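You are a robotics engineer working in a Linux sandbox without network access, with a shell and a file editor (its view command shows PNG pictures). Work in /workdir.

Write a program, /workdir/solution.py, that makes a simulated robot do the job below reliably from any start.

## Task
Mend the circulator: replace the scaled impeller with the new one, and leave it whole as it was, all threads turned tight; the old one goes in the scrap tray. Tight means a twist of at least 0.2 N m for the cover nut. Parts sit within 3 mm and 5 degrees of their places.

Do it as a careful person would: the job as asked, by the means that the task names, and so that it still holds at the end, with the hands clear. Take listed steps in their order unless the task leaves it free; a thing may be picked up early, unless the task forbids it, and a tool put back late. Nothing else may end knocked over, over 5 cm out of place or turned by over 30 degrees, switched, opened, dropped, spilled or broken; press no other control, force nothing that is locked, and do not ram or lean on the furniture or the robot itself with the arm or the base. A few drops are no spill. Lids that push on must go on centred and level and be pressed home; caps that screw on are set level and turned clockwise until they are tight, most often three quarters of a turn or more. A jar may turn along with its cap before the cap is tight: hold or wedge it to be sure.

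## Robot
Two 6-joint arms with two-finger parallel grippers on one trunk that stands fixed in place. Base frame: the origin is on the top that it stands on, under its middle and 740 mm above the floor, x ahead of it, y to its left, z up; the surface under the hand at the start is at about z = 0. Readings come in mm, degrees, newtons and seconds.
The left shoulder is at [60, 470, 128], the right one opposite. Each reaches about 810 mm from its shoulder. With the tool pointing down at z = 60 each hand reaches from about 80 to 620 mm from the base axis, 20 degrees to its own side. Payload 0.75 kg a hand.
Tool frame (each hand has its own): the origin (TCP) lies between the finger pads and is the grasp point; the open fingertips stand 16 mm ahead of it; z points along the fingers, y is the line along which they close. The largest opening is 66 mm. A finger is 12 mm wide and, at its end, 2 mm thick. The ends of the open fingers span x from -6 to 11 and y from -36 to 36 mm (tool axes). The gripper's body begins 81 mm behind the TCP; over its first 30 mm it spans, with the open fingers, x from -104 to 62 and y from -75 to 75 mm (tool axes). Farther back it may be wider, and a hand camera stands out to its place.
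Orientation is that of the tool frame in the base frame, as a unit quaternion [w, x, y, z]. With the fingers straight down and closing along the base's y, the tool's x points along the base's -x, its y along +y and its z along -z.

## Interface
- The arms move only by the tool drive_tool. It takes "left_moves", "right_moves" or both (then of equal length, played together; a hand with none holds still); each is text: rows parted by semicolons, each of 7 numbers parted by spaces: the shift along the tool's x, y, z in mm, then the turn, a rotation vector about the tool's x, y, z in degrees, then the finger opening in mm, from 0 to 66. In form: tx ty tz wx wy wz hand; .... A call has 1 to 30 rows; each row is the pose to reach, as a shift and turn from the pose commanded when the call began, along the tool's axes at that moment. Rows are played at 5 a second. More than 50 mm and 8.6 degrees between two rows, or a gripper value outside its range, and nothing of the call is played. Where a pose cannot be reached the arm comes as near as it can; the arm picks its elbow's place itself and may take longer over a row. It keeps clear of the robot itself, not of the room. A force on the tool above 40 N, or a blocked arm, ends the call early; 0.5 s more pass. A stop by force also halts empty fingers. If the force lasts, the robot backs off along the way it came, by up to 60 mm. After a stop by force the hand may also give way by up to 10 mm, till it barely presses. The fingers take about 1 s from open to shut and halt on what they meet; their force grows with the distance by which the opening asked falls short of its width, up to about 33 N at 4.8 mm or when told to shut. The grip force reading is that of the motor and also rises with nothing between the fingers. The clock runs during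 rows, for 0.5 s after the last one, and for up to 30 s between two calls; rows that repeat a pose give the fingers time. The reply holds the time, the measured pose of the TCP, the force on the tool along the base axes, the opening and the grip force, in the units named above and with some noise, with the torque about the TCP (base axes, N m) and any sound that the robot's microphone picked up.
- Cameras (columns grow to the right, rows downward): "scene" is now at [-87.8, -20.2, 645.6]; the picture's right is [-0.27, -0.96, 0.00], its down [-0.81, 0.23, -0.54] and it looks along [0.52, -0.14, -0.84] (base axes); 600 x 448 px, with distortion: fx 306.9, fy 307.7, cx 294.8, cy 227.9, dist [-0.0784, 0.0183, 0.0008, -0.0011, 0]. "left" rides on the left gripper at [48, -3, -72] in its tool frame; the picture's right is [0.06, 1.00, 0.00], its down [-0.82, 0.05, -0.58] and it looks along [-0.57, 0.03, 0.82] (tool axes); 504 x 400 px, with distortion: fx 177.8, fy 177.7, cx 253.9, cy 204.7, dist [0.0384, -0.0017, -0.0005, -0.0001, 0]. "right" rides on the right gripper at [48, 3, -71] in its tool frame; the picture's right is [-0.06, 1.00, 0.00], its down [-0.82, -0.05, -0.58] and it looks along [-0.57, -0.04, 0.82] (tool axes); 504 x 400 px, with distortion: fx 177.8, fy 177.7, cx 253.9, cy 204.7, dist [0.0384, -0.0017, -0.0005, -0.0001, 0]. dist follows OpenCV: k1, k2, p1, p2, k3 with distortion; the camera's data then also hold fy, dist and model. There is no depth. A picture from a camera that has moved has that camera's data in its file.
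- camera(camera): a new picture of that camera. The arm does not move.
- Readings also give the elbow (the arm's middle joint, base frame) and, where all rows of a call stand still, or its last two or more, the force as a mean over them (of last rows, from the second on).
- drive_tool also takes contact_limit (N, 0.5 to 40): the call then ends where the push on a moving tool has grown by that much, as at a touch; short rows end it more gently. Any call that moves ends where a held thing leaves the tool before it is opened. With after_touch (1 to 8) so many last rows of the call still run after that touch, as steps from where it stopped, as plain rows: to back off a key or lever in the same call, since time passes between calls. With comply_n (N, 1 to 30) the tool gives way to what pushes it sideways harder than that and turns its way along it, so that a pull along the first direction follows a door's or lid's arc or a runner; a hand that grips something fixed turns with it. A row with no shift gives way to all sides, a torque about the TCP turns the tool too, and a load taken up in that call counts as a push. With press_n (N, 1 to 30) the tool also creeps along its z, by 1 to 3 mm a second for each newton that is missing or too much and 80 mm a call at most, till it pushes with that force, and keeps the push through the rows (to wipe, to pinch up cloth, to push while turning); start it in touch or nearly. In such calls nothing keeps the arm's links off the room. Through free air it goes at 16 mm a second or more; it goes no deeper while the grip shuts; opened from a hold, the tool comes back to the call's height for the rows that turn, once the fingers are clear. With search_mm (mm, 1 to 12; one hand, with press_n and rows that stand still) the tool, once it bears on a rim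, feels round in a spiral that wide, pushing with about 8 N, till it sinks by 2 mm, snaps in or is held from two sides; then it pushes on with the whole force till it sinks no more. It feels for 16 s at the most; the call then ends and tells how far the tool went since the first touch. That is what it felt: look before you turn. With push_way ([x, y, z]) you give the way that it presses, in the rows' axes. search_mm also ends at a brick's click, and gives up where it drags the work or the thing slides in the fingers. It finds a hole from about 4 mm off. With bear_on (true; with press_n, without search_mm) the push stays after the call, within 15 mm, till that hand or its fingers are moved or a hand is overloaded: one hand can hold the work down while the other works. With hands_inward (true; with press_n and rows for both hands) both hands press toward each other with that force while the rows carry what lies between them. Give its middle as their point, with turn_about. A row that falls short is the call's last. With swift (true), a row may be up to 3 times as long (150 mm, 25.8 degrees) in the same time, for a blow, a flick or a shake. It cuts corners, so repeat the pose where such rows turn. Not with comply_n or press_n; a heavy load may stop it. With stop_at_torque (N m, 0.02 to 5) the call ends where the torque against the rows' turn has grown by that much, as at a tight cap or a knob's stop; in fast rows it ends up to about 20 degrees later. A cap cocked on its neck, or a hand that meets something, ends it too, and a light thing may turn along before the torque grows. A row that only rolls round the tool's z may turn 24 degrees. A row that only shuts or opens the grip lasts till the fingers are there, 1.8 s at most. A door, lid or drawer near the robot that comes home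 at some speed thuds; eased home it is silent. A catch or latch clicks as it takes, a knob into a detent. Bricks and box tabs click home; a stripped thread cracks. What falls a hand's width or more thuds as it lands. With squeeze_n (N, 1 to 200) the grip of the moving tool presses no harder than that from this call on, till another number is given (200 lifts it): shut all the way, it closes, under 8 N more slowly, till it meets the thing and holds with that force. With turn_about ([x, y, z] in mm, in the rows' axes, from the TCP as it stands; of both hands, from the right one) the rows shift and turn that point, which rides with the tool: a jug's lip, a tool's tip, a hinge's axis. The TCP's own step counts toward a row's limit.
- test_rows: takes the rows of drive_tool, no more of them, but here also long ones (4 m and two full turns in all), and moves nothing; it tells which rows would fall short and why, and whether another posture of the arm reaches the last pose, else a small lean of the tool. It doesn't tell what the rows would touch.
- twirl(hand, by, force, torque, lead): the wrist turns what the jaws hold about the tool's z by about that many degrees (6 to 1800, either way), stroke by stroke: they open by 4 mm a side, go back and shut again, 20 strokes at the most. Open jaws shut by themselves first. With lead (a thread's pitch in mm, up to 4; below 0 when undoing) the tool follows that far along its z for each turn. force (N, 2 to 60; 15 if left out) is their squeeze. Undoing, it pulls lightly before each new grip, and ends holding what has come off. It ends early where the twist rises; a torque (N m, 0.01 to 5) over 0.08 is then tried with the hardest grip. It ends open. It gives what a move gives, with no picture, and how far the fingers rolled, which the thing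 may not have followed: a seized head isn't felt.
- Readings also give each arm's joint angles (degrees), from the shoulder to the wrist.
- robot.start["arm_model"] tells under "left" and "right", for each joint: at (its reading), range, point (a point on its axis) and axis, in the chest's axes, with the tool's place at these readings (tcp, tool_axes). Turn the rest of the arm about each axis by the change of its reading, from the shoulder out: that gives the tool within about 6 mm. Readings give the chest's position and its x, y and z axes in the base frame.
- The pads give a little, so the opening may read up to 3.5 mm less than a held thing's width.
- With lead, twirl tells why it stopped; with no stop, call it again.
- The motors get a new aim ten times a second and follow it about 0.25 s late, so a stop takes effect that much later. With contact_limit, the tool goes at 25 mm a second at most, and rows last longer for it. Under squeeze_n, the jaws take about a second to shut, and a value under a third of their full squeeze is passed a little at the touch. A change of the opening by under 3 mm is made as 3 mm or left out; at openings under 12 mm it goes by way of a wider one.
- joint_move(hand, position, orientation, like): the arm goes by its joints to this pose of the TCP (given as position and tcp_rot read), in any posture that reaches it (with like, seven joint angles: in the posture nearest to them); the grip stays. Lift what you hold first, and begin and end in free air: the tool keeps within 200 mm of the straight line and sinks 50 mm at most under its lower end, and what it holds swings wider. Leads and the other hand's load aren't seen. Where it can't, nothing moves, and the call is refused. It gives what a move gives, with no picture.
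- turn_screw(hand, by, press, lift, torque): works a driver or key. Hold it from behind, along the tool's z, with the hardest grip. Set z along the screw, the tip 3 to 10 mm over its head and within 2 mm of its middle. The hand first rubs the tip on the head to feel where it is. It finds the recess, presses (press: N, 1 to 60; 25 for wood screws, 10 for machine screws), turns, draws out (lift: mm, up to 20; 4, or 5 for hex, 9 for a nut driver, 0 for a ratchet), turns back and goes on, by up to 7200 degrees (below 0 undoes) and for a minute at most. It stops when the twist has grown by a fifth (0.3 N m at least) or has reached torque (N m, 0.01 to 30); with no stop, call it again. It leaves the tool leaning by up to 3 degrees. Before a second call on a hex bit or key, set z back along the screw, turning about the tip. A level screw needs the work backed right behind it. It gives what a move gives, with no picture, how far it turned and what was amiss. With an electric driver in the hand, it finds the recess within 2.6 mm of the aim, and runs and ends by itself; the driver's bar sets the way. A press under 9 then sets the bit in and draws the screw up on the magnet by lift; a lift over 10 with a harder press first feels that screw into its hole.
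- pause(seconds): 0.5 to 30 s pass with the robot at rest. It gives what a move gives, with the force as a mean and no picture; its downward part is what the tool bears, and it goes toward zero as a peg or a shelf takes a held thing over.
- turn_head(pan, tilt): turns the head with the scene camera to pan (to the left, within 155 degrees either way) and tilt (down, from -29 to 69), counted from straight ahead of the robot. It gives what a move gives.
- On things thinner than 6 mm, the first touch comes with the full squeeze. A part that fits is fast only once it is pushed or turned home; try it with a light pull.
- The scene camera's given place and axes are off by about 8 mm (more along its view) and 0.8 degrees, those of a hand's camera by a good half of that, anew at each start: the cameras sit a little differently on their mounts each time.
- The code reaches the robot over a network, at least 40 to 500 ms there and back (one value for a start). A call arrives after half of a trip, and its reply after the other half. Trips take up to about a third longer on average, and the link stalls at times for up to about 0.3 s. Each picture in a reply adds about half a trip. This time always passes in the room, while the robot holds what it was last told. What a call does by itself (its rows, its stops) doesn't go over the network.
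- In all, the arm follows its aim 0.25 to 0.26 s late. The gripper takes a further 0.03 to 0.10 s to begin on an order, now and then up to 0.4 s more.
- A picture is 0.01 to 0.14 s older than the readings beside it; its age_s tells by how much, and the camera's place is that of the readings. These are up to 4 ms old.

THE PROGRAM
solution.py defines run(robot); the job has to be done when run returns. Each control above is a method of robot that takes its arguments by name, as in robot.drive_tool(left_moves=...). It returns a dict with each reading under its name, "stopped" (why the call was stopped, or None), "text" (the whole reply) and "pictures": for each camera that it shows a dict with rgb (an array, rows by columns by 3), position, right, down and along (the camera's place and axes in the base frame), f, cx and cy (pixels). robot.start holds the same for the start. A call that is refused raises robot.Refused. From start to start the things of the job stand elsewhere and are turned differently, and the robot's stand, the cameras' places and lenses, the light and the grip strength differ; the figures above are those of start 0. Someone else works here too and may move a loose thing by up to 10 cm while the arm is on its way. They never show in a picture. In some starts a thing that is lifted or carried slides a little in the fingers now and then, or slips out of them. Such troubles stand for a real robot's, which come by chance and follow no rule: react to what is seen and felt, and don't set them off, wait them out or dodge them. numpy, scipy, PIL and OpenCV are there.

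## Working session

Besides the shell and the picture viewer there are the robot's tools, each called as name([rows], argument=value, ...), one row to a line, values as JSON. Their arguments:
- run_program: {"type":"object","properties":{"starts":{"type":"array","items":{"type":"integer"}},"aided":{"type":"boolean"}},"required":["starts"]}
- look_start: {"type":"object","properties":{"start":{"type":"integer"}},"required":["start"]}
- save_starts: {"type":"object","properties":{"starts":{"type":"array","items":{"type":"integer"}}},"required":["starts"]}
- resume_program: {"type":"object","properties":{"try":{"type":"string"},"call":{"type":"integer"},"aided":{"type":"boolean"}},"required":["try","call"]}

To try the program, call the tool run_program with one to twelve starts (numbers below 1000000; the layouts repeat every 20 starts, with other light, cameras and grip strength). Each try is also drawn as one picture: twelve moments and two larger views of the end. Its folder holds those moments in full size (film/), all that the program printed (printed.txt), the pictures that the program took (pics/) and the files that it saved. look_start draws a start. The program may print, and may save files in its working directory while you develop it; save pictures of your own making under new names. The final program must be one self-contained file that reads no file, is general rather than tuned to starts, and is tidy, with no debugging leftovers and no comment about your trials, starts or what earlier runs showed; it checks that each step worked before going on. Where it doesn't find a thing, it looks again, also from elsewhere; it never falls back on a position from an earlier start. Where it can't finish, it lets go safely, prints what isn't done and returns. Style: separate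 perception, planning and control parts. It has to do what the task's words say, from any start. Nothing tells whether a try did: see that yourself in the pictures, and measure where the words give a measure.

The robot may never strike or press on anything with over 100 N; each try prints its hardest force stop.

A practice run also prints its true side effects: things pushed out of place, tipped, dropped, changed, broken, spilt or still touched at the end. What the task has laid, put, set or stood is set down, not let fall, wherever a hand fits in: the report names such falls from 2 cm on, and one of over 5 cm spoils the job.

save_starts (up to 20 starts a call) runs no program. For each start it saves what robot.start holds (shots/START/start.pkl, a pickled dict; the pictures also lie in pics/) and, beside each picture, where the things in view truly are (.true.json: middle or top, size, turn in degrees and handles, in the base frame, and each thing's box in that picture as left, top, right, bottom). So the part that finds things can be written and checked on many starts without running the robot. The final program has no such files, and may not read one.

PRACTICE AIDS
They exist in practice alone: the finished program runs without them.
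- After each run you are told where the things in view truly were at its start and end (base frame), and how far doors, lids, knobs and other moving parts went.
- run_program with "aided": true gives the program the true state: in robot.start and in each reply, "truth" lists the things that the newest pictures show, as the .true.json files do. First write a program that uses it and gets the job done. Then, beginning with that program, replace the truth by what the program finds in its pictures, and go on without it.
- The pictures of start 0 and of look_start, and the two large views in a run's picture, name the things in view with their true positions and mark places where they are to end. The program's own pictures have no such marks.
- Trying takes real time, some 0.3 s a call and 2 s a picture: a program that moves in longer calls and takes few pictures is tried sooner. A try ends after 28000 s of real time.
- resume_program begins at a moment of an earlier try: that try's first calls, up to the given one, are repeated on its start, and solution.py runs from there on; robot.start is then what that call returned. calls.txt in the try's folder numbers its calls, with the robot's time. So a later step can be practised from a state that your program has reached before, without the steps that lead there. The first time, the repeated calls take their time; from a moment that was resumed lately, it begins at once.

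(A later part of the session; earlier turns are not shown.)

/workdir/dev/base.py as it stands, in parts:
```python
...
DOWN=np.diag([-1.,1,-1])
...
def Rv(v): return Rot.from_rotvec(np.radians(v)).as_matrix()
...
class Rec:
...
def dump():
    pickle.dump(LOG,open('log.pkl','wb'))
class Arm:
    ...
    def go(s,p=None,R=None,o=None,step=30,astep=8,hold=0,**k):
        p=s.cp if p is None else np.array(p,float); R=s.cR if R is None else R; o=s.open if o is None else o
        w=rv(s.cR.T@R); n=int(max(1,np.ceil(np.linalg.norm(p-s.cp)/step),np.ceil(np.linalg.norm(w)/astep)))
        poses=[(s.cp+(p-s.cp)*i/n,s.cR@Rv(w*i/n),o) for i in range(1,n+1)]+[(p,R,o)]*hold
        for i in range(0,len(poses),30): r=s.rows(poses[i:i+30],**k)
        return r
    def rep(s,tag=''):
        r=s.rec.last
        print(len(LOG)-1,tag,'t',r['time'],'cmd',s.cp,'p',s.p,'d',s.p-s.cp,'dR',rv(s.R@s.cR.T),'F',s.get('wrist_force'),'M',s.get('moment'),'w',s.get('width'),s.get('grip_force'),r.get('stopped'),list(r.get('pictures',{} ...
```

```bash
cd /workdir; ls runs/002_start0 runs/002_start0/*/; cat runs/002_start0/printed.txt | head -80; cat runs/002_start0/calls.txt | head
```

```text
runs/002_start0:
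calls.txt
film
film.png
log.pkl
pics
printed.txt
solution.py

runs/002_start0/film/:
00_0s.png
01_2s.png
02_2s.png
03_8s.png
04_14s.png
05_22s.png
06_22s.png
07_27s.png
08_32s.png
09_38s.png
10_38s.png
11_39s.png

runs/002_start0/pics/:
000_left.json
000_left.png
000_right.json
000_right.png
000_scene.json
000_scene.png
002_scene.json
002_scene.png
004_left.json
004_left.png
006_left.json
006_left.png
008_left.json
008_left.png
010_left.json
010_left.png
013_left.json
013_left.png
015_left.json
015_left.png
017_left.json
017_left.png
020_left.json
020_left.png
022_left.json
022_left.png
024_left.json
024_left.png
027_left.json
027_left.png
1  t 2.4 cmd [ 280. -300.  300.] p [ 280.4 -300.3  299.4] d [ 0.4 -0.3 -0.6] dR [ 0.57  0.34 -0.34] F [4.4, 4.2, 5.0] M [-0.1, 0.02, -0.16] w 65.9 0.1 None []
time: 2.4
left_position: [294.0, 198.5, 291.0]
left_tcp_rot: [-0.006, 0.002, 1.0, 0.008]
left_wrist_force: [-2.6, 3.0, -2.7]
left_moment: [-0.13, -0.02, -0.05]
left_width: 65.9
left_grip_force: 0.0
left_joint angles: [49.3, 1.9, 0.0, 75.6, -0.1, 103.7, 49.1]
left_elbow: [105.0, 416.9, 426.0]
right_position: [280.4, -300.3, 299.4]
right_tcp_rot: [-0.003, 0.003, 1.0, 0.005]
right_wrist_force: [4.4, 4.2, 5.0]
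right_moment: [-0.1, 0.02, -0.16]
right_width: 65.9
right_grip_force: 0.1
right_joint angles: [37.1, -14.0, 0.0, 91.4, 0.7, 102.5, 37.5]
right_elbow: [48.0, -479.0, 434.0]
right joints allow a turn about the tool's z of: [130.0, -210.0]
chest position: [-0.0, 0.1, 128.0]
chest axes: [[1.0, 0.0, 0.0], [0.0, 1.0, 0.0], [0.0, 0.0, 1.0]]
head pan, tilt: [-15.6, 57.6]
dict_keys(['stopped', 'text', 'time', 'left_position', 'left_tcp_rot', 'left_wrist_force', 'left_moment', 'left_width', 'left_grip_force', 'left_joint angles', 'left_elbow', 'right_position', 'right_tcp_rot', 'right_wrist_force', 'right_moment', 'right_width', 'right_grip_force', 'right_joint angles', 'right_elbow', "right joints allow a turn about the tool's z of", 'chest position', 'chest axes', 'head pan, tilt', 'truth', 'pictures']) 2.340148448944092
taken dict_keys(['stopped', 'text', 'taken', 'truth', 'pictures'])
3  t 4.0 cmd [270. 100. 220.] p [269.5 102.9 219. ] d [-0.5  2.9 -1. ] dR [ 0.8   0.11 -0.11] F [-3.8, 9.5, -3.7] M [0.03, 0.14, -0.13] w 65.9 0.1 None []
5  t 5.0 cmd [270. 100. 180.] p [272.4  97.7 184.3] d [ 2.4 -2.3  4.3] dR [-0.   -0.34 -0.23] F [0.2, 0.2, 3.8] M [0.01, 0.1, -0.09] w 65.9 0.0 None []
7  t 5.9 cmd [290. 100. 165.] p [290.7  98.2 168. ] d [ 0.7 -1.8  3. ] dR [ 0.23 -0.23  0.11] F [-2.1, 1.3, 3.2] M [0.09, 0.13, 0.09] w 65.9 0.1 None []
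9  t 6.9 cmd [270. 156. 170.] p [270.2 150.2 164.9] d [ 0.2 -5.8 -5.1] dR [0.92 0.23 0.  ] F [4.5, -8.5, 1.4] M [0.05, 0.1, 0.1] w 65.9 0.1 None []
11  t 8.0 cmd [270. 156. 150.] p [270.3 151.2 157.8] d [ 0.3 -4.8  7.8] dR [-0.69 -0.69 -0.23] F [-0.5, -2.2, 11.0] M [-0.15, 0.14, -0.01] w 65.3 0.1 None []
13  t 10.0 cmd [270. 100. 180.] p [270.5 101.6 179.4] d [ 0.5  1.6 -0.6] dR [ 0.34 -0.39  0.59] F [-3.8, 9.0, -2.6] M [-0.1, 0.02, 0.13] w 65.9 0.1 None []
15  t 11.8 cmd [270. 100. 180.] p [271.1  99.3 179.5] d [ 1.1 -0.7 -0.5] dR [ 0.   -0.49  0.49] F [1.4, -3.2, 3.0] M [0.09, 0.03, 0.12] w 65.9 0.0 None []
17  t 13.7 cmd [270. 100. 180.] p [270.5 100.1 179.3] d [ 0.5  0.1 -0.7] dR [ 0.19 -0.17  0.28] F [0.4, -1.0, 1.3] M [0.07, 0.11, 0.12] w 65.9 0.1 None []
19  t 15.5 cmd [270. 100. 200.] p [270.3 101.  197.2] d [ 0.3  1.  -2.8] dR [ 0.69 -0.    0.46] F [-2.9, 5.6, -3.3] M [-0.14, -0.06, 0.09] w 65.9 0.0 None []
21  t 18.6 cmd [270. 100. 200.] p [270.7  99.7 198.2] d [ 0.7 -0.3 -1.8] dR [ 0.41 -0.08 -0.49] F [-1.3, 1.4, -0.1] M [-0.06, 0.01, -0.11] w 65.9 0.1 None []
23  t 21.6 cmd [270. 100. 200.] p [270.2  99.7 198.6] d [ 0.2 -0.3 -1.4] dR [ 0.46  0.   -0.46] F [0.7, -1.3, 1.4] M [0.09, 0.1, -0.15] w 65.9 0.0 None []
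25  t 22.5 cmd [271. 100. 200.] p [270.2  99.7 198.6] d [-0.8 -0.3 -1.4] dR [ 0.34  0.   -0.34] F [-4.5, 6.6, -2.0] M [-0.04, 0.01, 0.0] w 65.9 0.1 None []
26  t 23.2 cmd [272. 100. 200.] p [270.3  99.6 198.6] d [-1.7 -0.4 -1.4] dR [ 0.34  0.   -0.34] F [-4.4, 6.5, -2.5] M [-0.03, 0.0, -0.04] w 65.9 0.0 None []
27  t 24.0 cmd [273. 100. 200.] p [270.5  99.4 198.7] d [-2.5 -0.6 -1.3] dR [ 0.34  0.   -0.34] F [-5.0, 6.8, -1.1] M [-0.04, -0.01, 0.04] w 65.9 0.1 None []
28  t 24.8 cmd [275. 100. 200.] p [272.5  99.9 200. ] d [-2.5 -0.1  0. ] dR [ 0.46  0.   -0.11] F [-6.2, 8.4, -3.9] M [-0.11, -0.04, 0.08] w 65.9 0.0 None []
29  t 25.5 cmd [274. 100. 200.] p [272.7  99.6 200.2] d [-1.3 -0.4  0.2] dR [ 0.46  0.   -0.11] F [-5.6, 7.1, -3.8] M [-0.09, -0.04, 0.04] w 65.9 0.1 None []
30  t 26.3 cmd [273. 100. 200.] p [272.7  99.6 200.2] d [-0.3 -0.4  0.2] dR [ 0.46  0.   -0.11] F [-2.9, 4.9, -2.3] M [-0.06, -0.01, 0.0] w 65.9 0.0 None []
31  t 27.1 cmd [272. 100. 200.] p [273.   99.7 199.4] d [ 1.  -0.3 -0.6] dR [ 0.34  0.   -0.11] F [3.6, -5.3, 2.9] M [0.09, 0.05, -0.07] w 65.9 0.1 None []
32  t 27.8 cmd [270. 100. 200.] p [272.7 100.3 198.1] d [ 2.7  0.3 -1.9] dR [ 0.46  0.11 -0.11] F [4.5, -6.0, 2.8] M [0.13, 0.1, -0.07] w 65.9 0.0 None []
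33  t 28.6 cmd [267. 100. 200.] p [270.5 100.2 196.4] d [ 3.5  0.2 -3.6] dR [0.69 0.23 0.  ] F [6.1, -9.4, 3.5] M [0.11, 0.07, -0.14] w 65.9 0.0 None []
34  t 29.4 cmd [267. 102. 200.] p [269.9 101.  194.1] d [ 2.9 -1.  -5.9] dR [0.92 0.34 0.  ] F [6.9, -10.5, 2.1] M [0.06, 0.07, -0.05] w 65.9 0.0 None []
35  t 30.1 cmd [267. 104. 200.] p [268.9 102.9 194.6] d [ 1.9 -1.1 -5.4] dR [0.92 0.34 0.  ] F [5.8, -10.7, 2.8] M [0.1, 0.04, -0.03] w 65.9 0.1 None []
36  t 30.9 cmd [267. 106. 200.] p [267.8 104.6 194.6] d [ 0.8 -1.4 -5.4] dR [0.92 0.34 0.  ] F [6.2, -11.4, 2.7] M [0.12, 0.07, 0.04] w 65.9 0.1 None []
37  t 31.6 cmd [267. 104. 200.] p [267.6 104.9 194.7] d [ 0.6  0.9 -5.3] dR [0.92 0.34 0.  ] F [0.7, -0.4, -2.0] M [-0.11, -0.02, -0.05] w 65.9 0.1 None []
38  t 32.4 cmd [267. 102. 200.] p [267.9 104.3 197. ] d [ 0.9  2.3 -3. ] dR [0.69 0.23 0.  ] F [-2.1, 5.7, -4.8] M [-0.14, -0.06, -0.08] w 65.9 0.1 None []
39  t 33.1 cmd [267. 100. 200.] p [268.3 102.9 199.7] d [ 1.3  2.9 -0.3] dR [0.46 0.   0.  ] F [-4.0, 9.6, -4.2] M [-0.09, -0.05, -0.11] w 65.9 0.1 None []
40  t 33.9 cmd [267. 100. 202.] p [268.6 102.5 202.2] d [1.6 2.5 0.2] dR [0.46 0.   0.  ] F [-4.0, 9.8, -4.6] M [-0.1, -0.05, -0.07] w 65.9 0.1 None []
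41  t 34.7 cmd [267. 100. 204.] p [268.5 102.2 203.3] d [ 1.5  2.2 -0.7] dR [0.46 0.   0.  ] F [-5.3, 9.6, -3.2] M [-0.11, -0.03, -0.13] w 65.9 0.0 None []
42  t 35.4 cmd [267. 100. 206.] p [268.2 102.3 204.5] d [ 1.2  2.3 -1.5] dR [0.46 0.11 0.  ] F [-3.2, 8.0, -5.0] M [-0.08, -0.04, -0.07] w 65.9 0.1 None []
43  t 36.2 cmd [267. 100. 204.] p [268.3 102.  205. ] d [1.3 2.  1. ] dR [0.46 0.11 0.  ] F [-3.5, 8.5, -2.6] M [0.1, 0.07, -0.1] w 65.9 0.0 None []
44  t 37.0 cmd [267. 100. 202.] p [268.8 100.5 204.9] d [1.8 0.5 2.9] dR [-0.   -0.23  0.  ] F [0.1, 1.0, 1.7] M [0.07, 0.08, -0.06] w 65.9 0.0 None []
45  t 37.8 cmd [267. 100. 200.] p [268.9 100.4 202.8] d [1.9 0.4 2.8] dR [-0.   -0.23  0.  ] F [0.9, -2.1, 3.2] M [0.06, 0.09, -0.01] w 65.9 0.0 None []
time: 39.3
left_position: [268.8, 100.5, 202.5]
left_tcp_rot: [0.002, 0.0, 1.0, 0.0]
left_wrist_force: [0.1, -1.9, 4.0]
left_mean force: [1.65, -1.75, 3.41]
left_moment: [0.09, 0.06, -0.06]
left_width: 65.9
left_grip_force: 0.0
left_joint angles: [60.6, 12.8, 0.0, 78.2, -0.1, 89.0, 60.6]
left_elbow: [120.8, 362.1, 407.1]
right_position: [279.0, -302.7, 298.8]
right_tcp_rot: [-0.004, 0.002, 1.0, 0.005]
right_wrist_force: [1.4, 1.1, 0.4]
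right_mean force: [1.08, 1.53, 0.62]
right_moment: [-0.03, 0.01, -0.11]
right_width: 65.9
right_grip_force: 0.1
right_joint angles: [36.9, -14.5, 0.0, 92.0, 0.8, 102.5, 37.2]
right_elbow: [46.3, -481.0, 433.0]
chest position: [-0.0, 0.1, 128.0]
chest axes: [[1.0, 0.0, 0.0], [0.0, 1.0, 0.0], [0.0, 0.0, 1.0]]
head pan, tilt: [-15.6, 57.6]
61.296191692352295
1 2.4 s drive_tool
2 2.4 s camera
3 4.0 s drive_tool
4 4.1 s camera
5 5.0 s drive_tool
6 5.1 s camera
7 5.9 s drive_tool
8 6.0 s camera
9 6.9 s drive_tool
10 7.2 s camera
```

View /workdir/runs/002_start0/film.png

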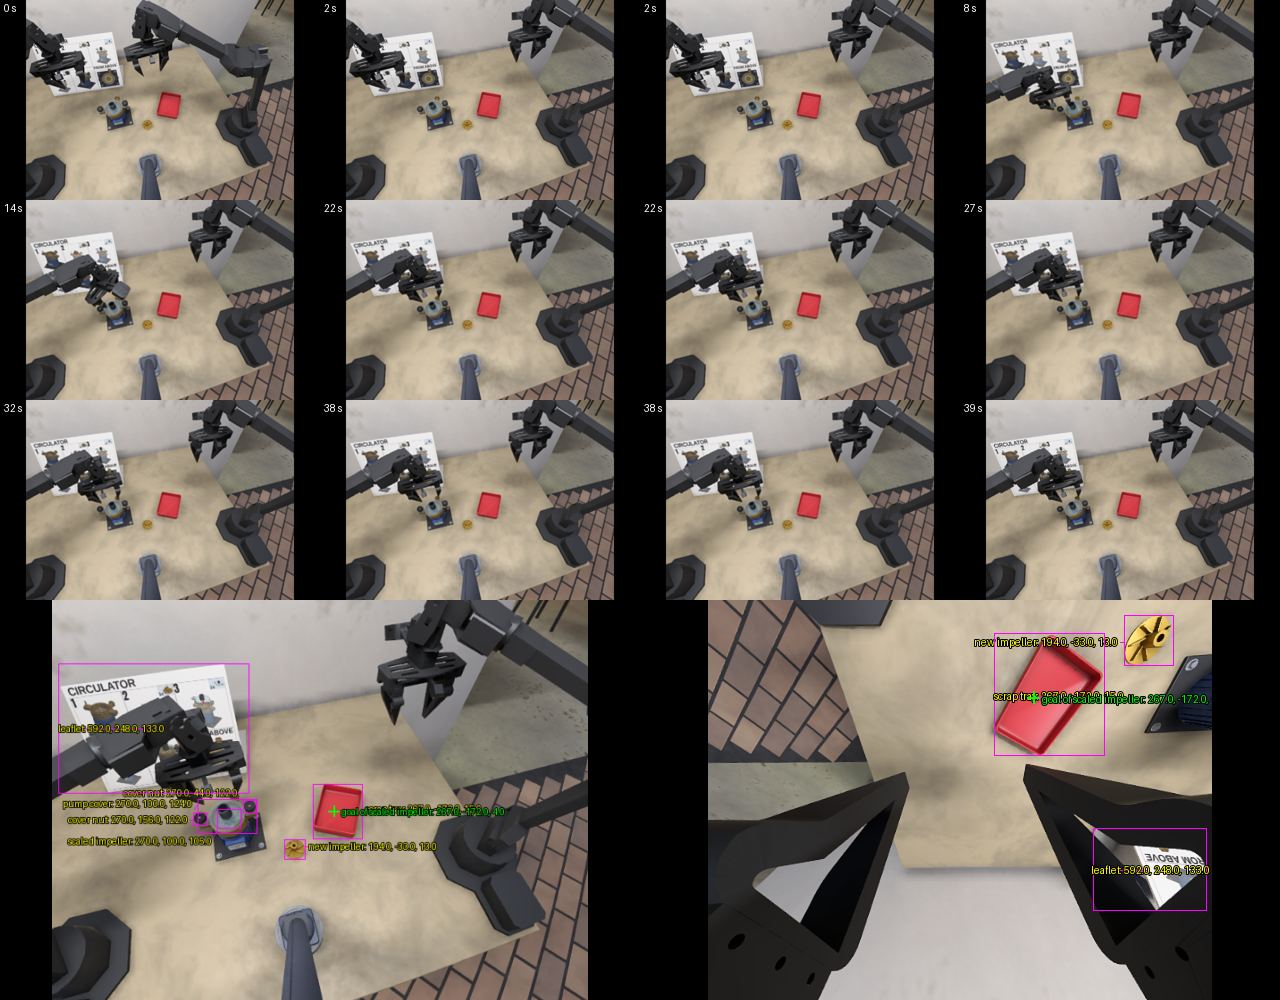

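```bash
cd /workdir; cat > dev/mont.py <<'E'
import cv2,numpy as np,sys,glob,os
def mont(files,out,cols=3,s=1.2,crop=None,labels=None):
    ims=[]
    for k,f in enumerate(files):
        im=cv2.imread(f) if isinstance(f,str) else f
        if crop: im=im[crop[1]:crop[3],crop[0]:crop[2]]
        im=cv2.resize(im,None,fx=s,fy=s,interpolation=cv2.INTER_CUBIC)
        lab=labels[k] if labels else (os.path.basename(f)[:-4] if isinstance(f,str) else '')
        cv2.putText(im,str(lab),(3,14),0,0.5,(0,255,255),1)
        ims.append(im)
    H=max(i.shape[0] for i in ims);W=max(i.shape[1] for i in ims)
    ims=[np.pad(i,((0,H-i.shape[0]),(0,W-i.shape[1]),(0,0))) for i in ims]
    while len(ims)%cols: ims.append(ims[0]*0)
    cv2.imwrite(out,np.vstack([np.hstack(ims[i:i+cols]) for i in range(0,len(ims),cols)]))
if __name__=='__main__':
    mont(sys.argv[4:],sys.argv[1],int(sys.argv[2]),float(sys.argv[3]))
E
cd runs/002_start0/pics; python3 /workdir/dev/mont.py /workdir/tmp/a.png 3 1.25 004_left.png 006_left.png 008_left.png 010_left.png 013_left.png 015_left.png 017_left.png 020_left.png 022_left.png
```

```text
(no output)
```

View /workdir/tmp/a.png

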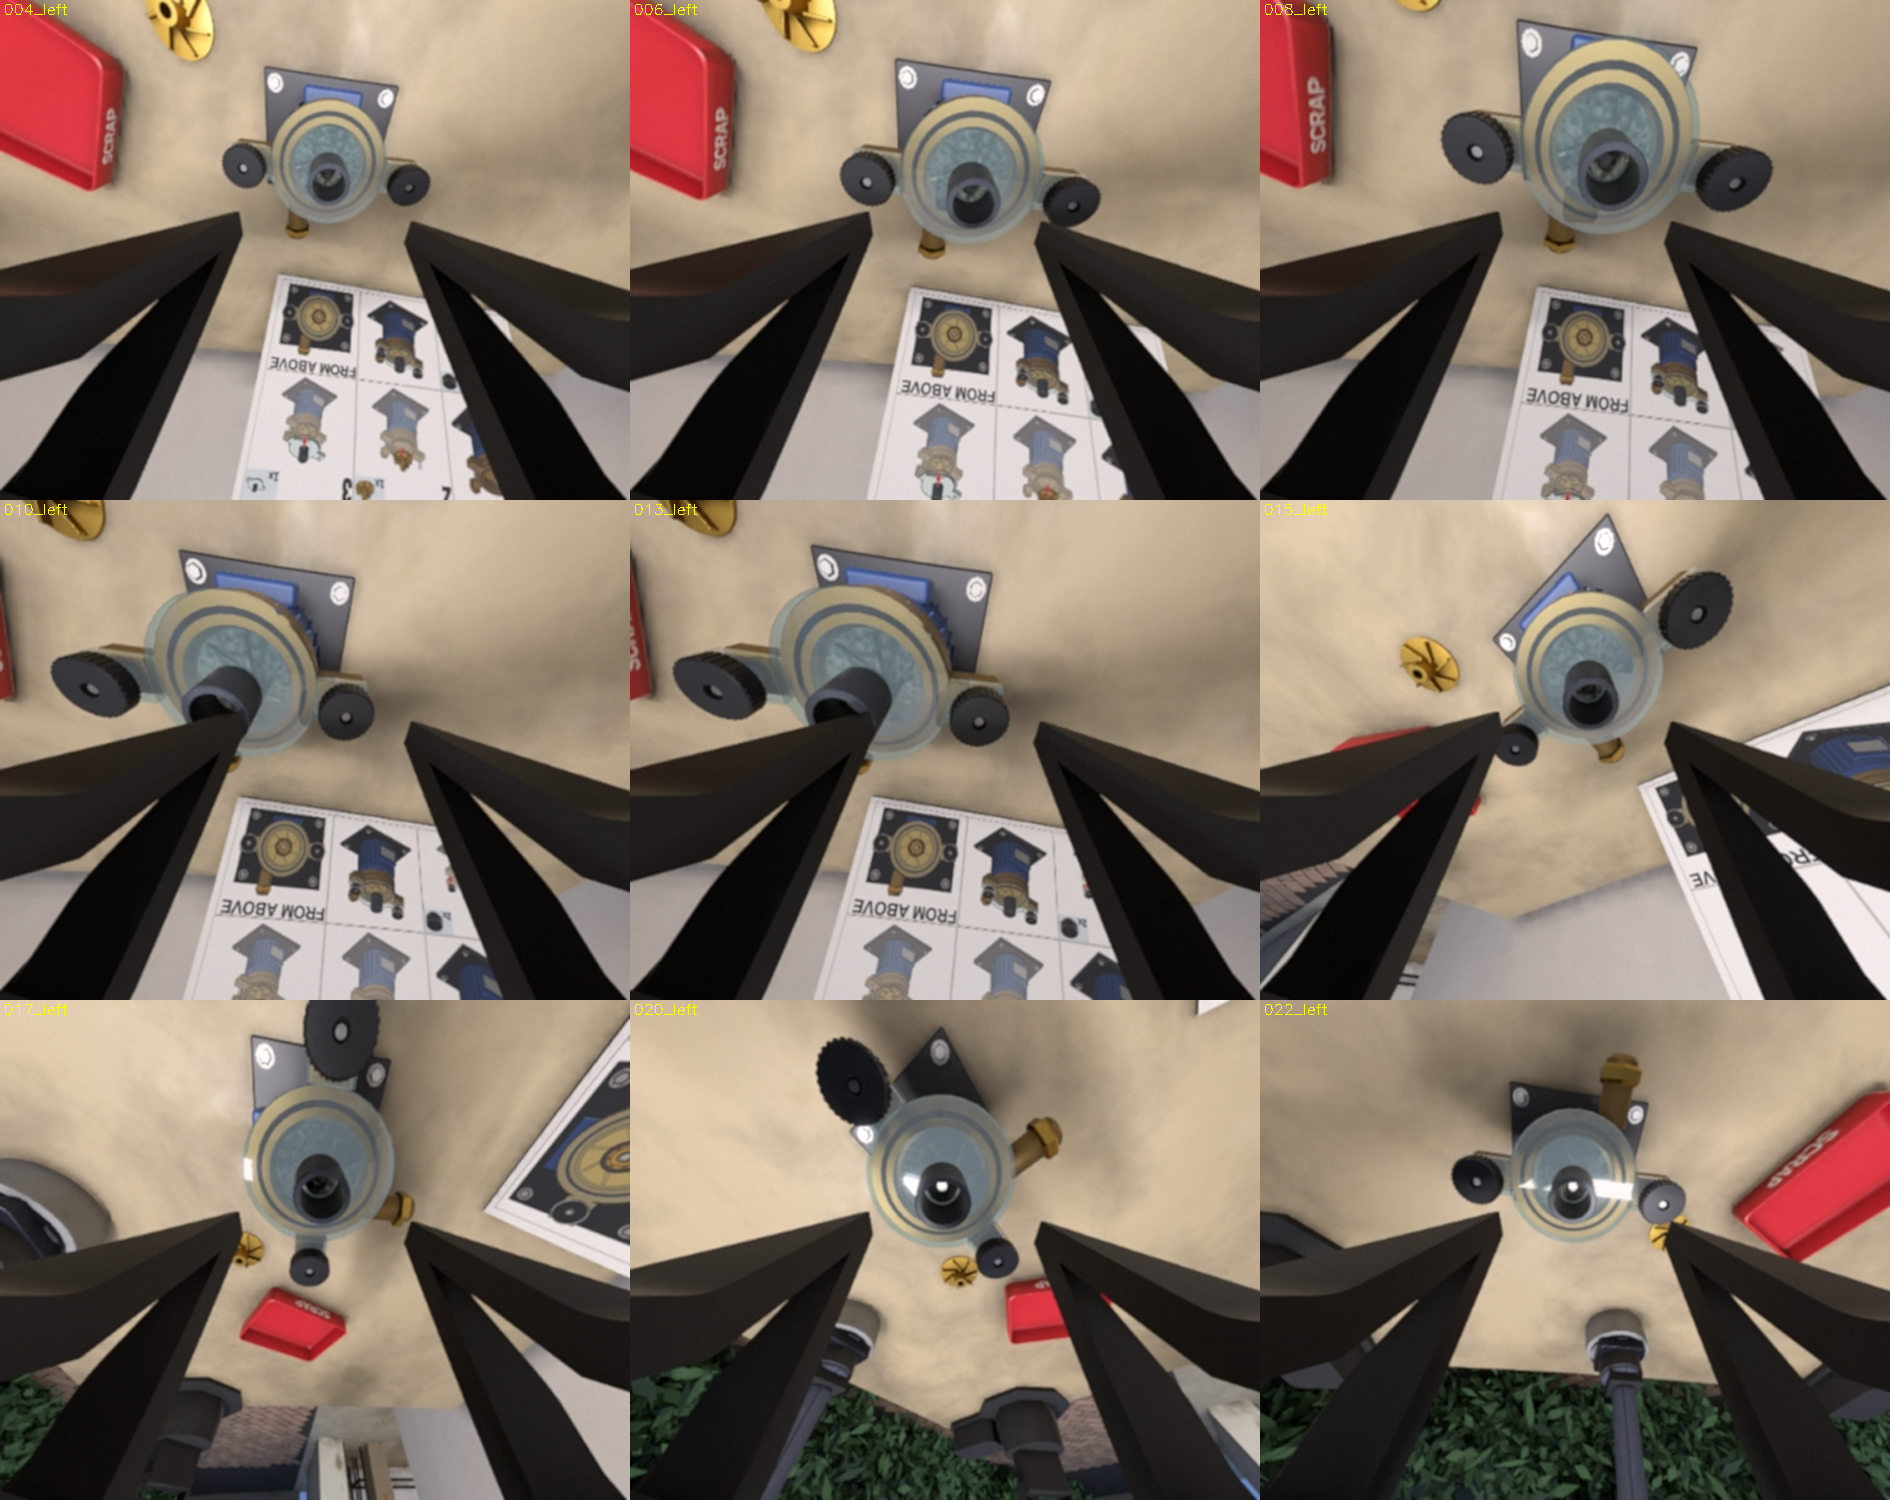

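```bash
cd /workdir; cat > dev/e2.py <<'E'
def run(robot):
    r=Rec(robot); L=Arm(r,'left'); Rr=Arm(r,'right')
    try:
        L.go([280,330,330],DOWN)
        # side views by the right hand
        for p,yaw,tilt in [([270,-30,200],90,0),([270,-20,150],90,20),([270,-15,115],90,40),([270,-10,110],90,55),([270,-40,60],90,45),([250,-40,170],70,30),([200,-20,150],50,30),([194,-33,120],0,0),([194,-33,70],0,0),([180,-33,50],0,0),([140,-33,40],0,20),([140,-33,140],0,20)]:
            R=Rv([0,0,yaw])@Rv([0,-tilt,0])@DOWN
            Rr.go(p,R); Rr.rep(); r.camera(camera='right')
        Rr.go([280,-300,300],DOWN)
        for p,yaw,tilt in [([270,240,200],-90,0),([270,230,130],-90,35),([270,230,200],-90,0),([190,190,200],-45,10),([190,190,130],-45,30),([170,120,170],0,15),([170,120,120],0,30),([170,120,220],0,0)]:
            R=Rv([0,0,yaw])@Rv([0,-tilt,0])@DOWN
            L.go(p,R); L.rep(); r.camera(camera='left')
        for o in (50,40,30,20,10,0):
            L.go(o=o);L.rep(); r.camera(camera='left')
    finally: dump()
E
cat dev/base.py dev/e2.py > solution.py
```

```text
(no output)
```

run_program(starts=[0], aided=true)

```text
start 0: the program ran to its end; ended at 43 s after 54 calls; force stops 0; side effects: none; picture: runs/003_start0/film.png
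truly, at the start (base frame, mm): new impeller middle [194.0, -33.0, 13.0], turned 66.0 degrees; pump cover middle [270.0, 100.0, 124.0], turned -90.0 degrees; cover nut middle [270.0, 156.0, 122.0], turned -90.0 degrees; cover nut middle [270.0, 44.0, 122.0], turned -90.0 degrees; scaled impeller middle [270.0, 100.0, 105.0], turned -90.0 degrees; scrap tray top [267.0, -172.0, 4.0], turned 152.0 degrees; scrap tray middle [267.0, -172.0, 15.0], turned 152.0 degrees; leaflet middle [592.0, 248.0, 133.0], turned -96.0 degrees
truly, at the end (base frame, mm): new impeller middle [194.0, -33.0, 13.0], turned 66.0 degrees; pump cover middle [270.0, 100.0, 124.0], turned -90.0 degrees; cover nut middle [270.0, 44.0, 122.0], turned -90.0 degrees; scaled impeller middle [270.0, 100.0, 105.0], turned -90.0 degrees; scrap tray top [267.0, -172.0, 4.0], turned 152.0 degrees; scrap tray middle [267.0, -172.0, 15.0], turned 152.0 degrees

22  t 17.9 cmd [140. -33.  40.] p [142.8 -32.4  39.3] d [ 2.8  0.6 -0.7] dR [-0.11 -0.15 -0.02] F [0.8, 6.2, 0.2] M [-0.03, 0.07, 0.08] w 65.9 0.1 None []
24  t 19.4 cmd [140. -33. 140.] p [144.2 -34.5 130.1] d [ 4.2 -1.5 -9.9] dR [-1.27 -0.62 -0.69] F [-0.2, 0.8, -3.5] M [0.12, -0.06, -0.08] w 65.9 0.1 None []
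27  t 25.4 cmd [270. 240. 200.] p [271.8 241.1 204.1] d [1.8 1.1 4.1] dR [-0.32 -0.49  0.65] F [0.8, 0.2, 3.1] M [0.04, 0.16, 0.08] w 65.9 0.0 None []
29  t 27.0 cmd [270. 230. 130.] p [269.6 229.3 130.8] d [-0.4 -0.7  0.8] dR [ 0.18  0.11 -0.46] F [3.0, -2.5, 1.8] M [0.07, 0.09, 0.0] w 65.9 0.0 None []
31  t 28.7 cmd [270. 230. 200.] p [268.5 231.3 197.5] d [-1.5  1.3 -2.5] dR [-0.41 -0.08  0.16] F [-4.9, 6.5, -3.1] M [-0.06, 0.0, -0.1] w 65.9 0.0 None []
33  t 30.5 cmd [190. 190. 200.] p [192.6 189.7 200. ] d [ 2.6 -0.3  0. ] dR [ 0.24 -0.16 -0.18] F [4.6, -6.4, 1.9] M [0.12, 0.09, -0.08] w 65.9 0.0 None []
35  t 31.7 cmd [190. 190. 130.] p [193.6 192.7 127.3] d [ 3.6  2.7 -2.7] dR [ 0.51 -0.18  0.23] F [3.8, -5.6, 0.3] M [0.03, 0.04, -0.07] w 65.9 0.1 None []
37  t 33.6 cmd [170. 120. 170.] p [173.1 123.5 168.4] d [ 3.1  3.5 -1.6] dR [ 0.39 -0.63 -0.3 ] F [-0.5, 8.5, -2.1] M [0.05, -0.12, -0.12] w 65.9 0.1 None []
39  t 34.8 cmd [170. 120. 120.] p [171.3 119.7 123.3] d [ 1.3 -0.3  3.3] dR [-0.28 -0.13  0.16] F [1.5, -0.4, 3.2] M [0.08, 0.09, -0.06] w 65.9 0.1 None []
41  t 36.3 cmd [170. 120. 220.] p [170.3 121.7 216.1] d [ 0.3  1.7 -3.9] dR [ 0.34 -0.8   0.11] F [-2.6, 6.3, -4.5] M [-0.02, -0.04, 0.1] w 65.9 0.1 None []
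43  t 37.4 cmd [170. 120. 220.] p [169.1 121.7 218. ] d [-0.9  1.7 -2. ] dR [ 0.34 -0.46  0.11] F [-3.1, 7.7, -4.0] M [-0.09, -0.09, 0.04] w 50.0 0.0 None []
45  t 38.4 cmd [170. 120. 220.] p [169.1 121.4 218.3] d [-0.9  1.4 -1.7] dR [ 0.34 -0.34  0.11] F [-3.9, 7.3, -4.1] M [-0.11, -0.14, 0.07] w 39.9 0.0 None []
47  t 39.5 cmd [170. 120. 220.] p [169.2 120.8 218.4] d [-0.8  0.8 -1.6] dR [ 0.34 -0.34  0.11] F [-3.4, 7.8, -3.0] M [-0.13, -0.12, 0.14] w 30.0 0.2 None []
49  t 40.5 cmd [170. 120. 220.] p [169.1 120.8 218.5] d [-0.9  0.8 -1.5] dR [ 0.46 -0.34  0.11] F [-2.4, 4.9, -2.2] M [-0.12, -0.1, 0.05] w 19.9 0.0 None []
51  t 41.5 cmd [170. 120. 220.] p [170.2 120.3 218.6] d [ 0.2  0.3 -1.4] dR [ 0.23 -0.57  0.11] F [-1.8, 1.4, -0.8] M [0.08, 0.1, 0.03] w 10.1 0.0 None []
53  t 42.6 cmd [170. 120. 220.] p [170.1 120.3 218.5] d [ 0.1  0.3 -1.5] dR [ 0.23 -0.46  0.11] F [-0.3, 0.3, 1.6] M [0.11, -0.09, 0.03] w 0.0 25.8 None []
```

```bash
cd /workdir/runs/003_start0/pics; ls *.png; python3 /workdir/dev/mont.py /workdir/tmp/a.png 4 1 $(ls *_right.png | tail -n +2);  python3 /workdir/dev/mont.py /workdir/tmp/b.png 4 1 $(ls *_left.png | tail -n +2)
```

```text
000_left.png
000_right.png
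000_scene.png
003_right.png
006_right.png
008_right.png
010_right.png
012_right.png
015_right.png
017_right.png
019_right.png
021_right.png
024_right.png
026_right.png
028_right.png
032_left.png
034_left.png
037_left.png
039_left.png
041_left.png
043_left.png
046_left.png
048_left.png
050_left.png
052_left.png
054_left.png
057_left.png
059_left.png
061_left.png
```

View /workdir/tmp/a.png

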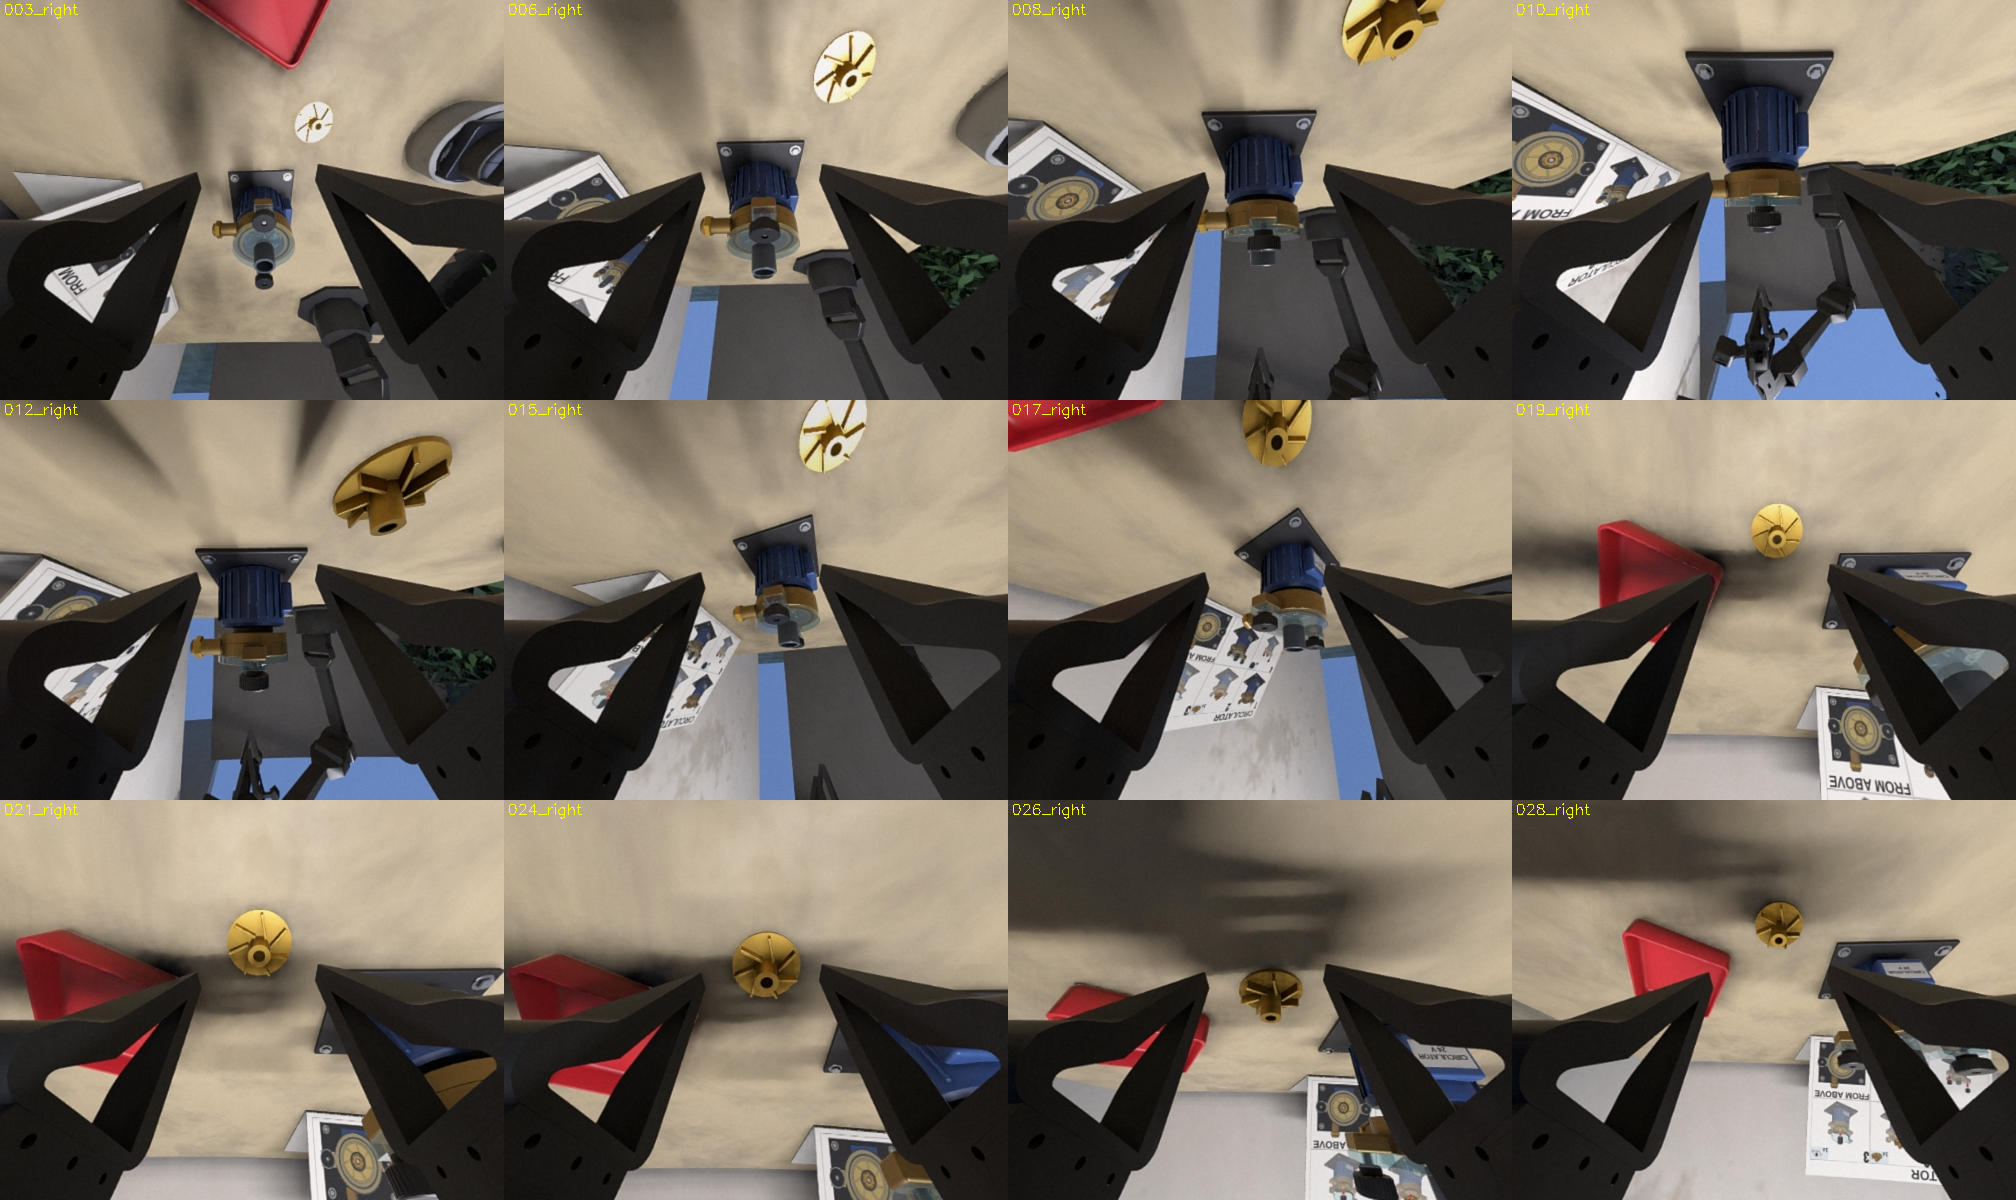

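View /workdir/tmp/b.png

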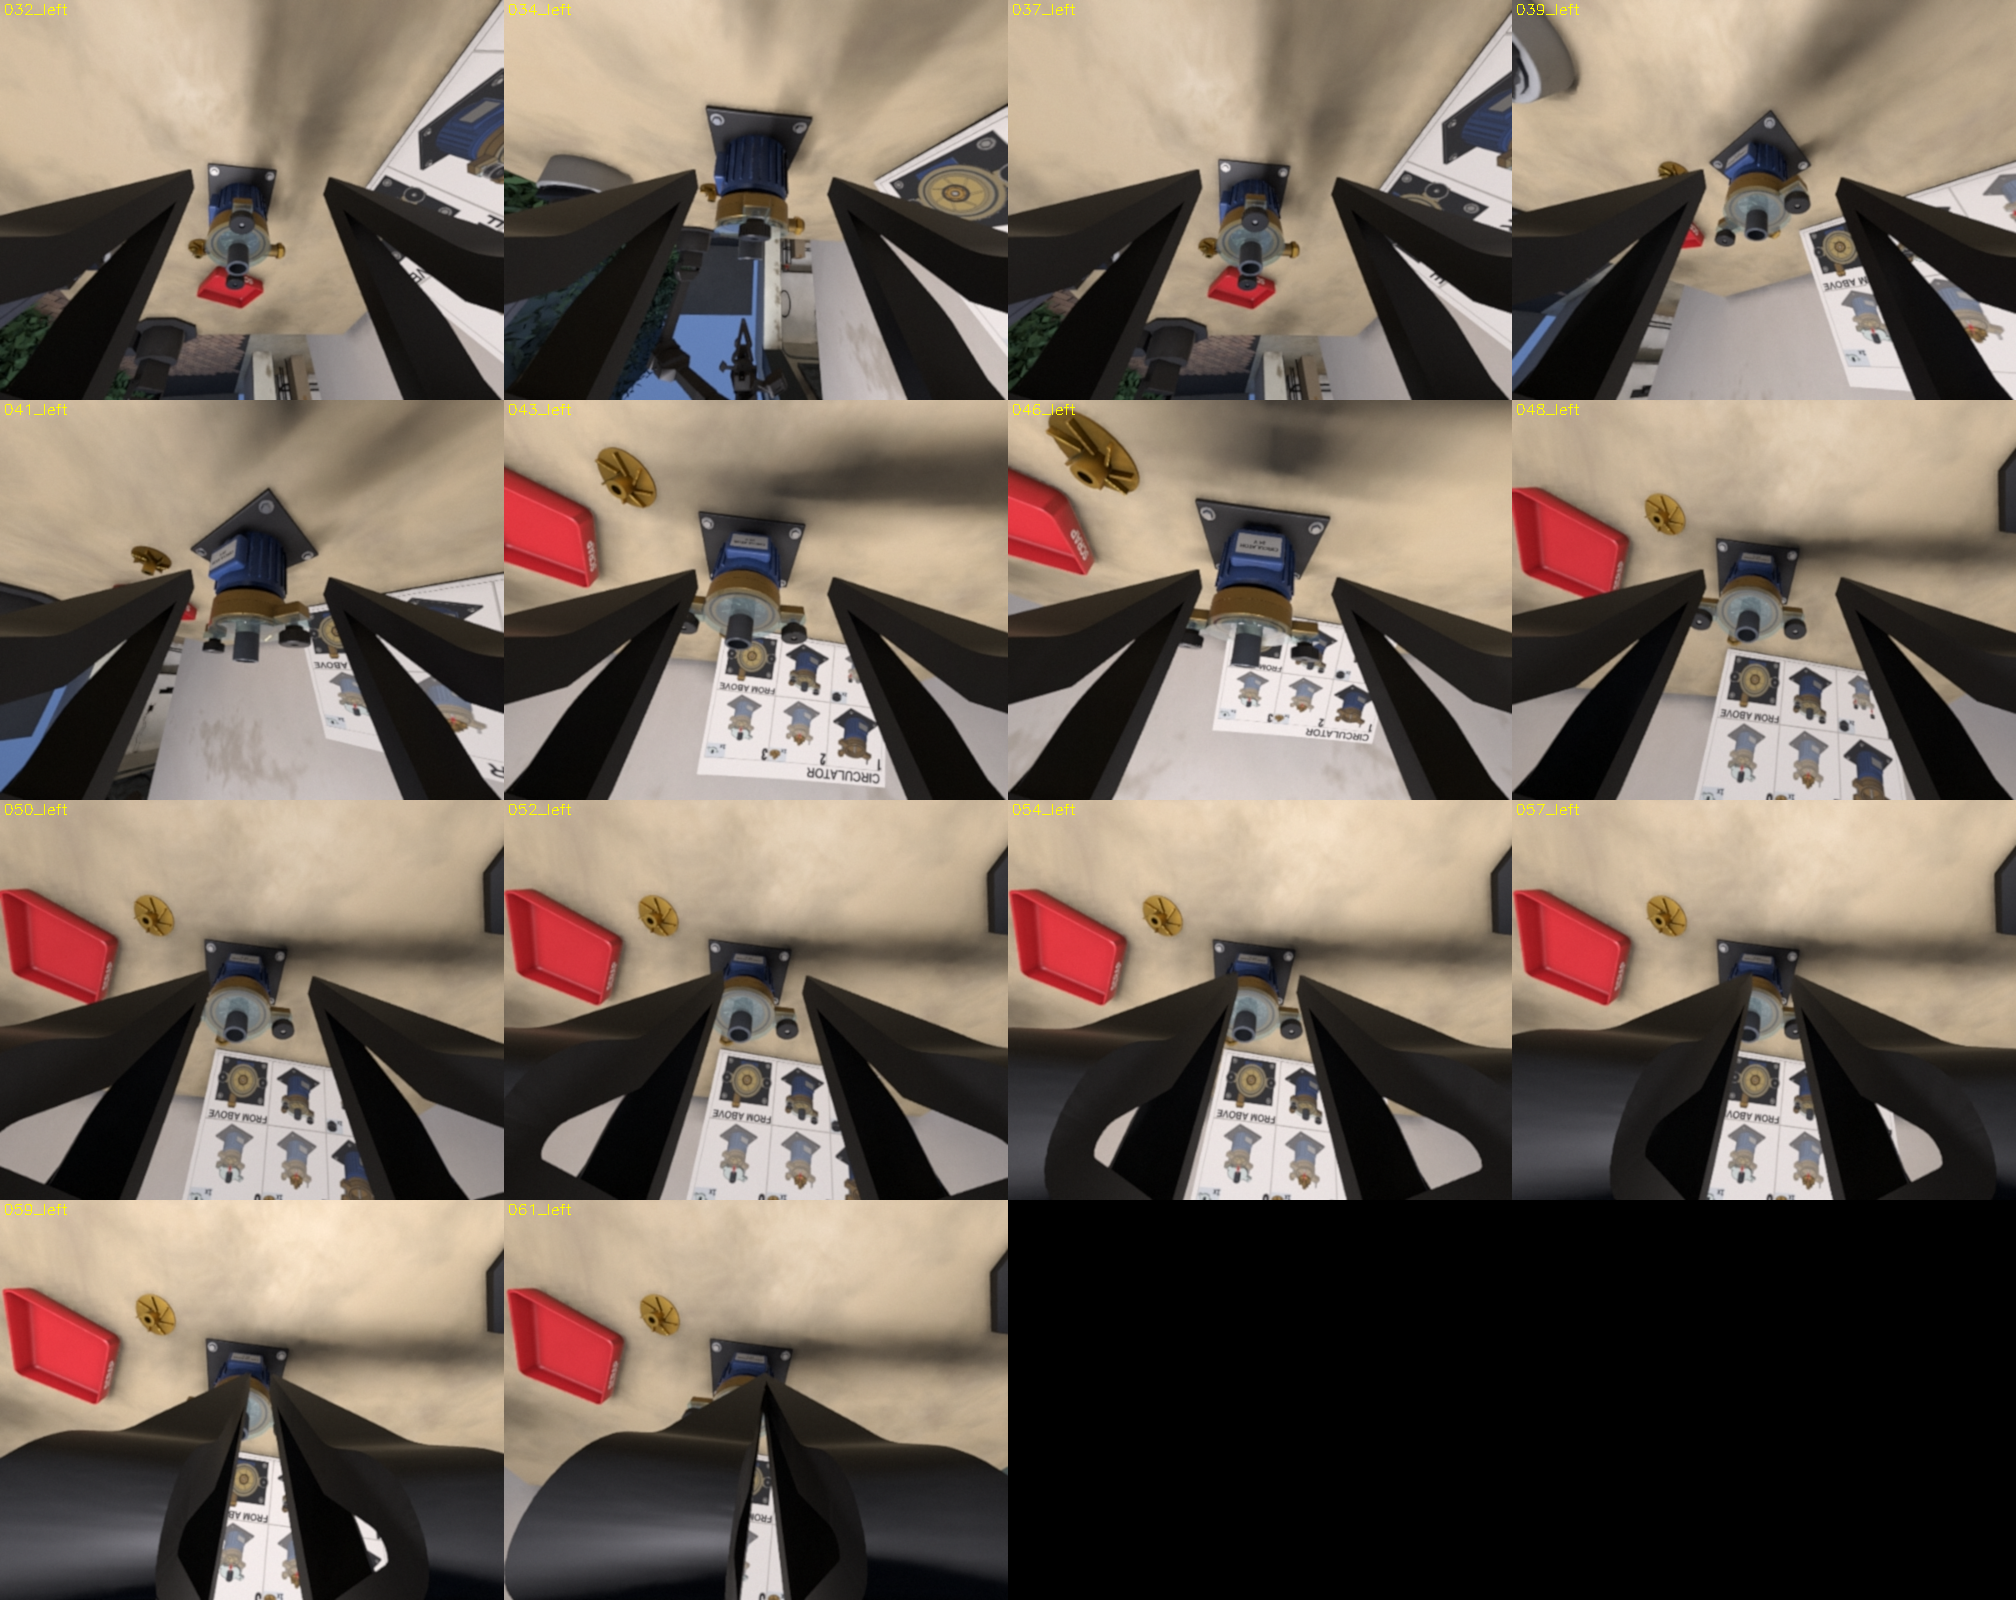

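```bash
cd /workdir; cat > dev/zoom.py <<'E'
import cv2,numpy as np
def zoom(im,box,s=6,gamma=0.75,grid=10,flip=False):
    if isinstance(im,str): im=cv2.imread(im)
    x0,y0,x1,y1=box
    c=im[y0:y1,x0:x1]
    c=(255*(c/255.)**gamma).astype(np.uint8)
    c=cv2.resize(c,None,fx=s,fy=s,interpolation=cv2.INTER_CUBIC)
    if grid:
        for x in range((x0//grid+1)*grid,x1,grid):
            X=int((x-x0+.5)*s); cv2.line(c,(X,0),(X,6),(0,0,255),1); cv2.putText(c,str(x),(X-12,16),0,0.35,(0,0,255),1)
        for y in range((y0//grid+1)*grid,y1,grid):
            Y=int((y-y0+.5)*s); cv2.line(c,(0,Y),(6,Y),(0,0,255),1); cv2.putText(c,str(y),(7,Y+4),0,0.35,(0,0,255),1)
    return c
E
python3 -c "
import sys; sys.path.insert(0,'dev')
from zoom import *; from mont import mont
p='runs/003_start0/pics/'
a=[zoom(p+'008_right.png',(185,100,325,275)),zoom(p+'010_right.png',(175,60,315,240)),zoom(p+'046_left.png',(170,90,330,275)),zoom(p+'012_right.png',(325,25,460,145)),zoom(p+'021_right.png',(215,100,305,185),s=9),zoom(p+'026_right.png',(215,150,305,235),s=9)]
mont(a,'tmp/a.png',3,0.75)
"
```

```text
(no output)
```

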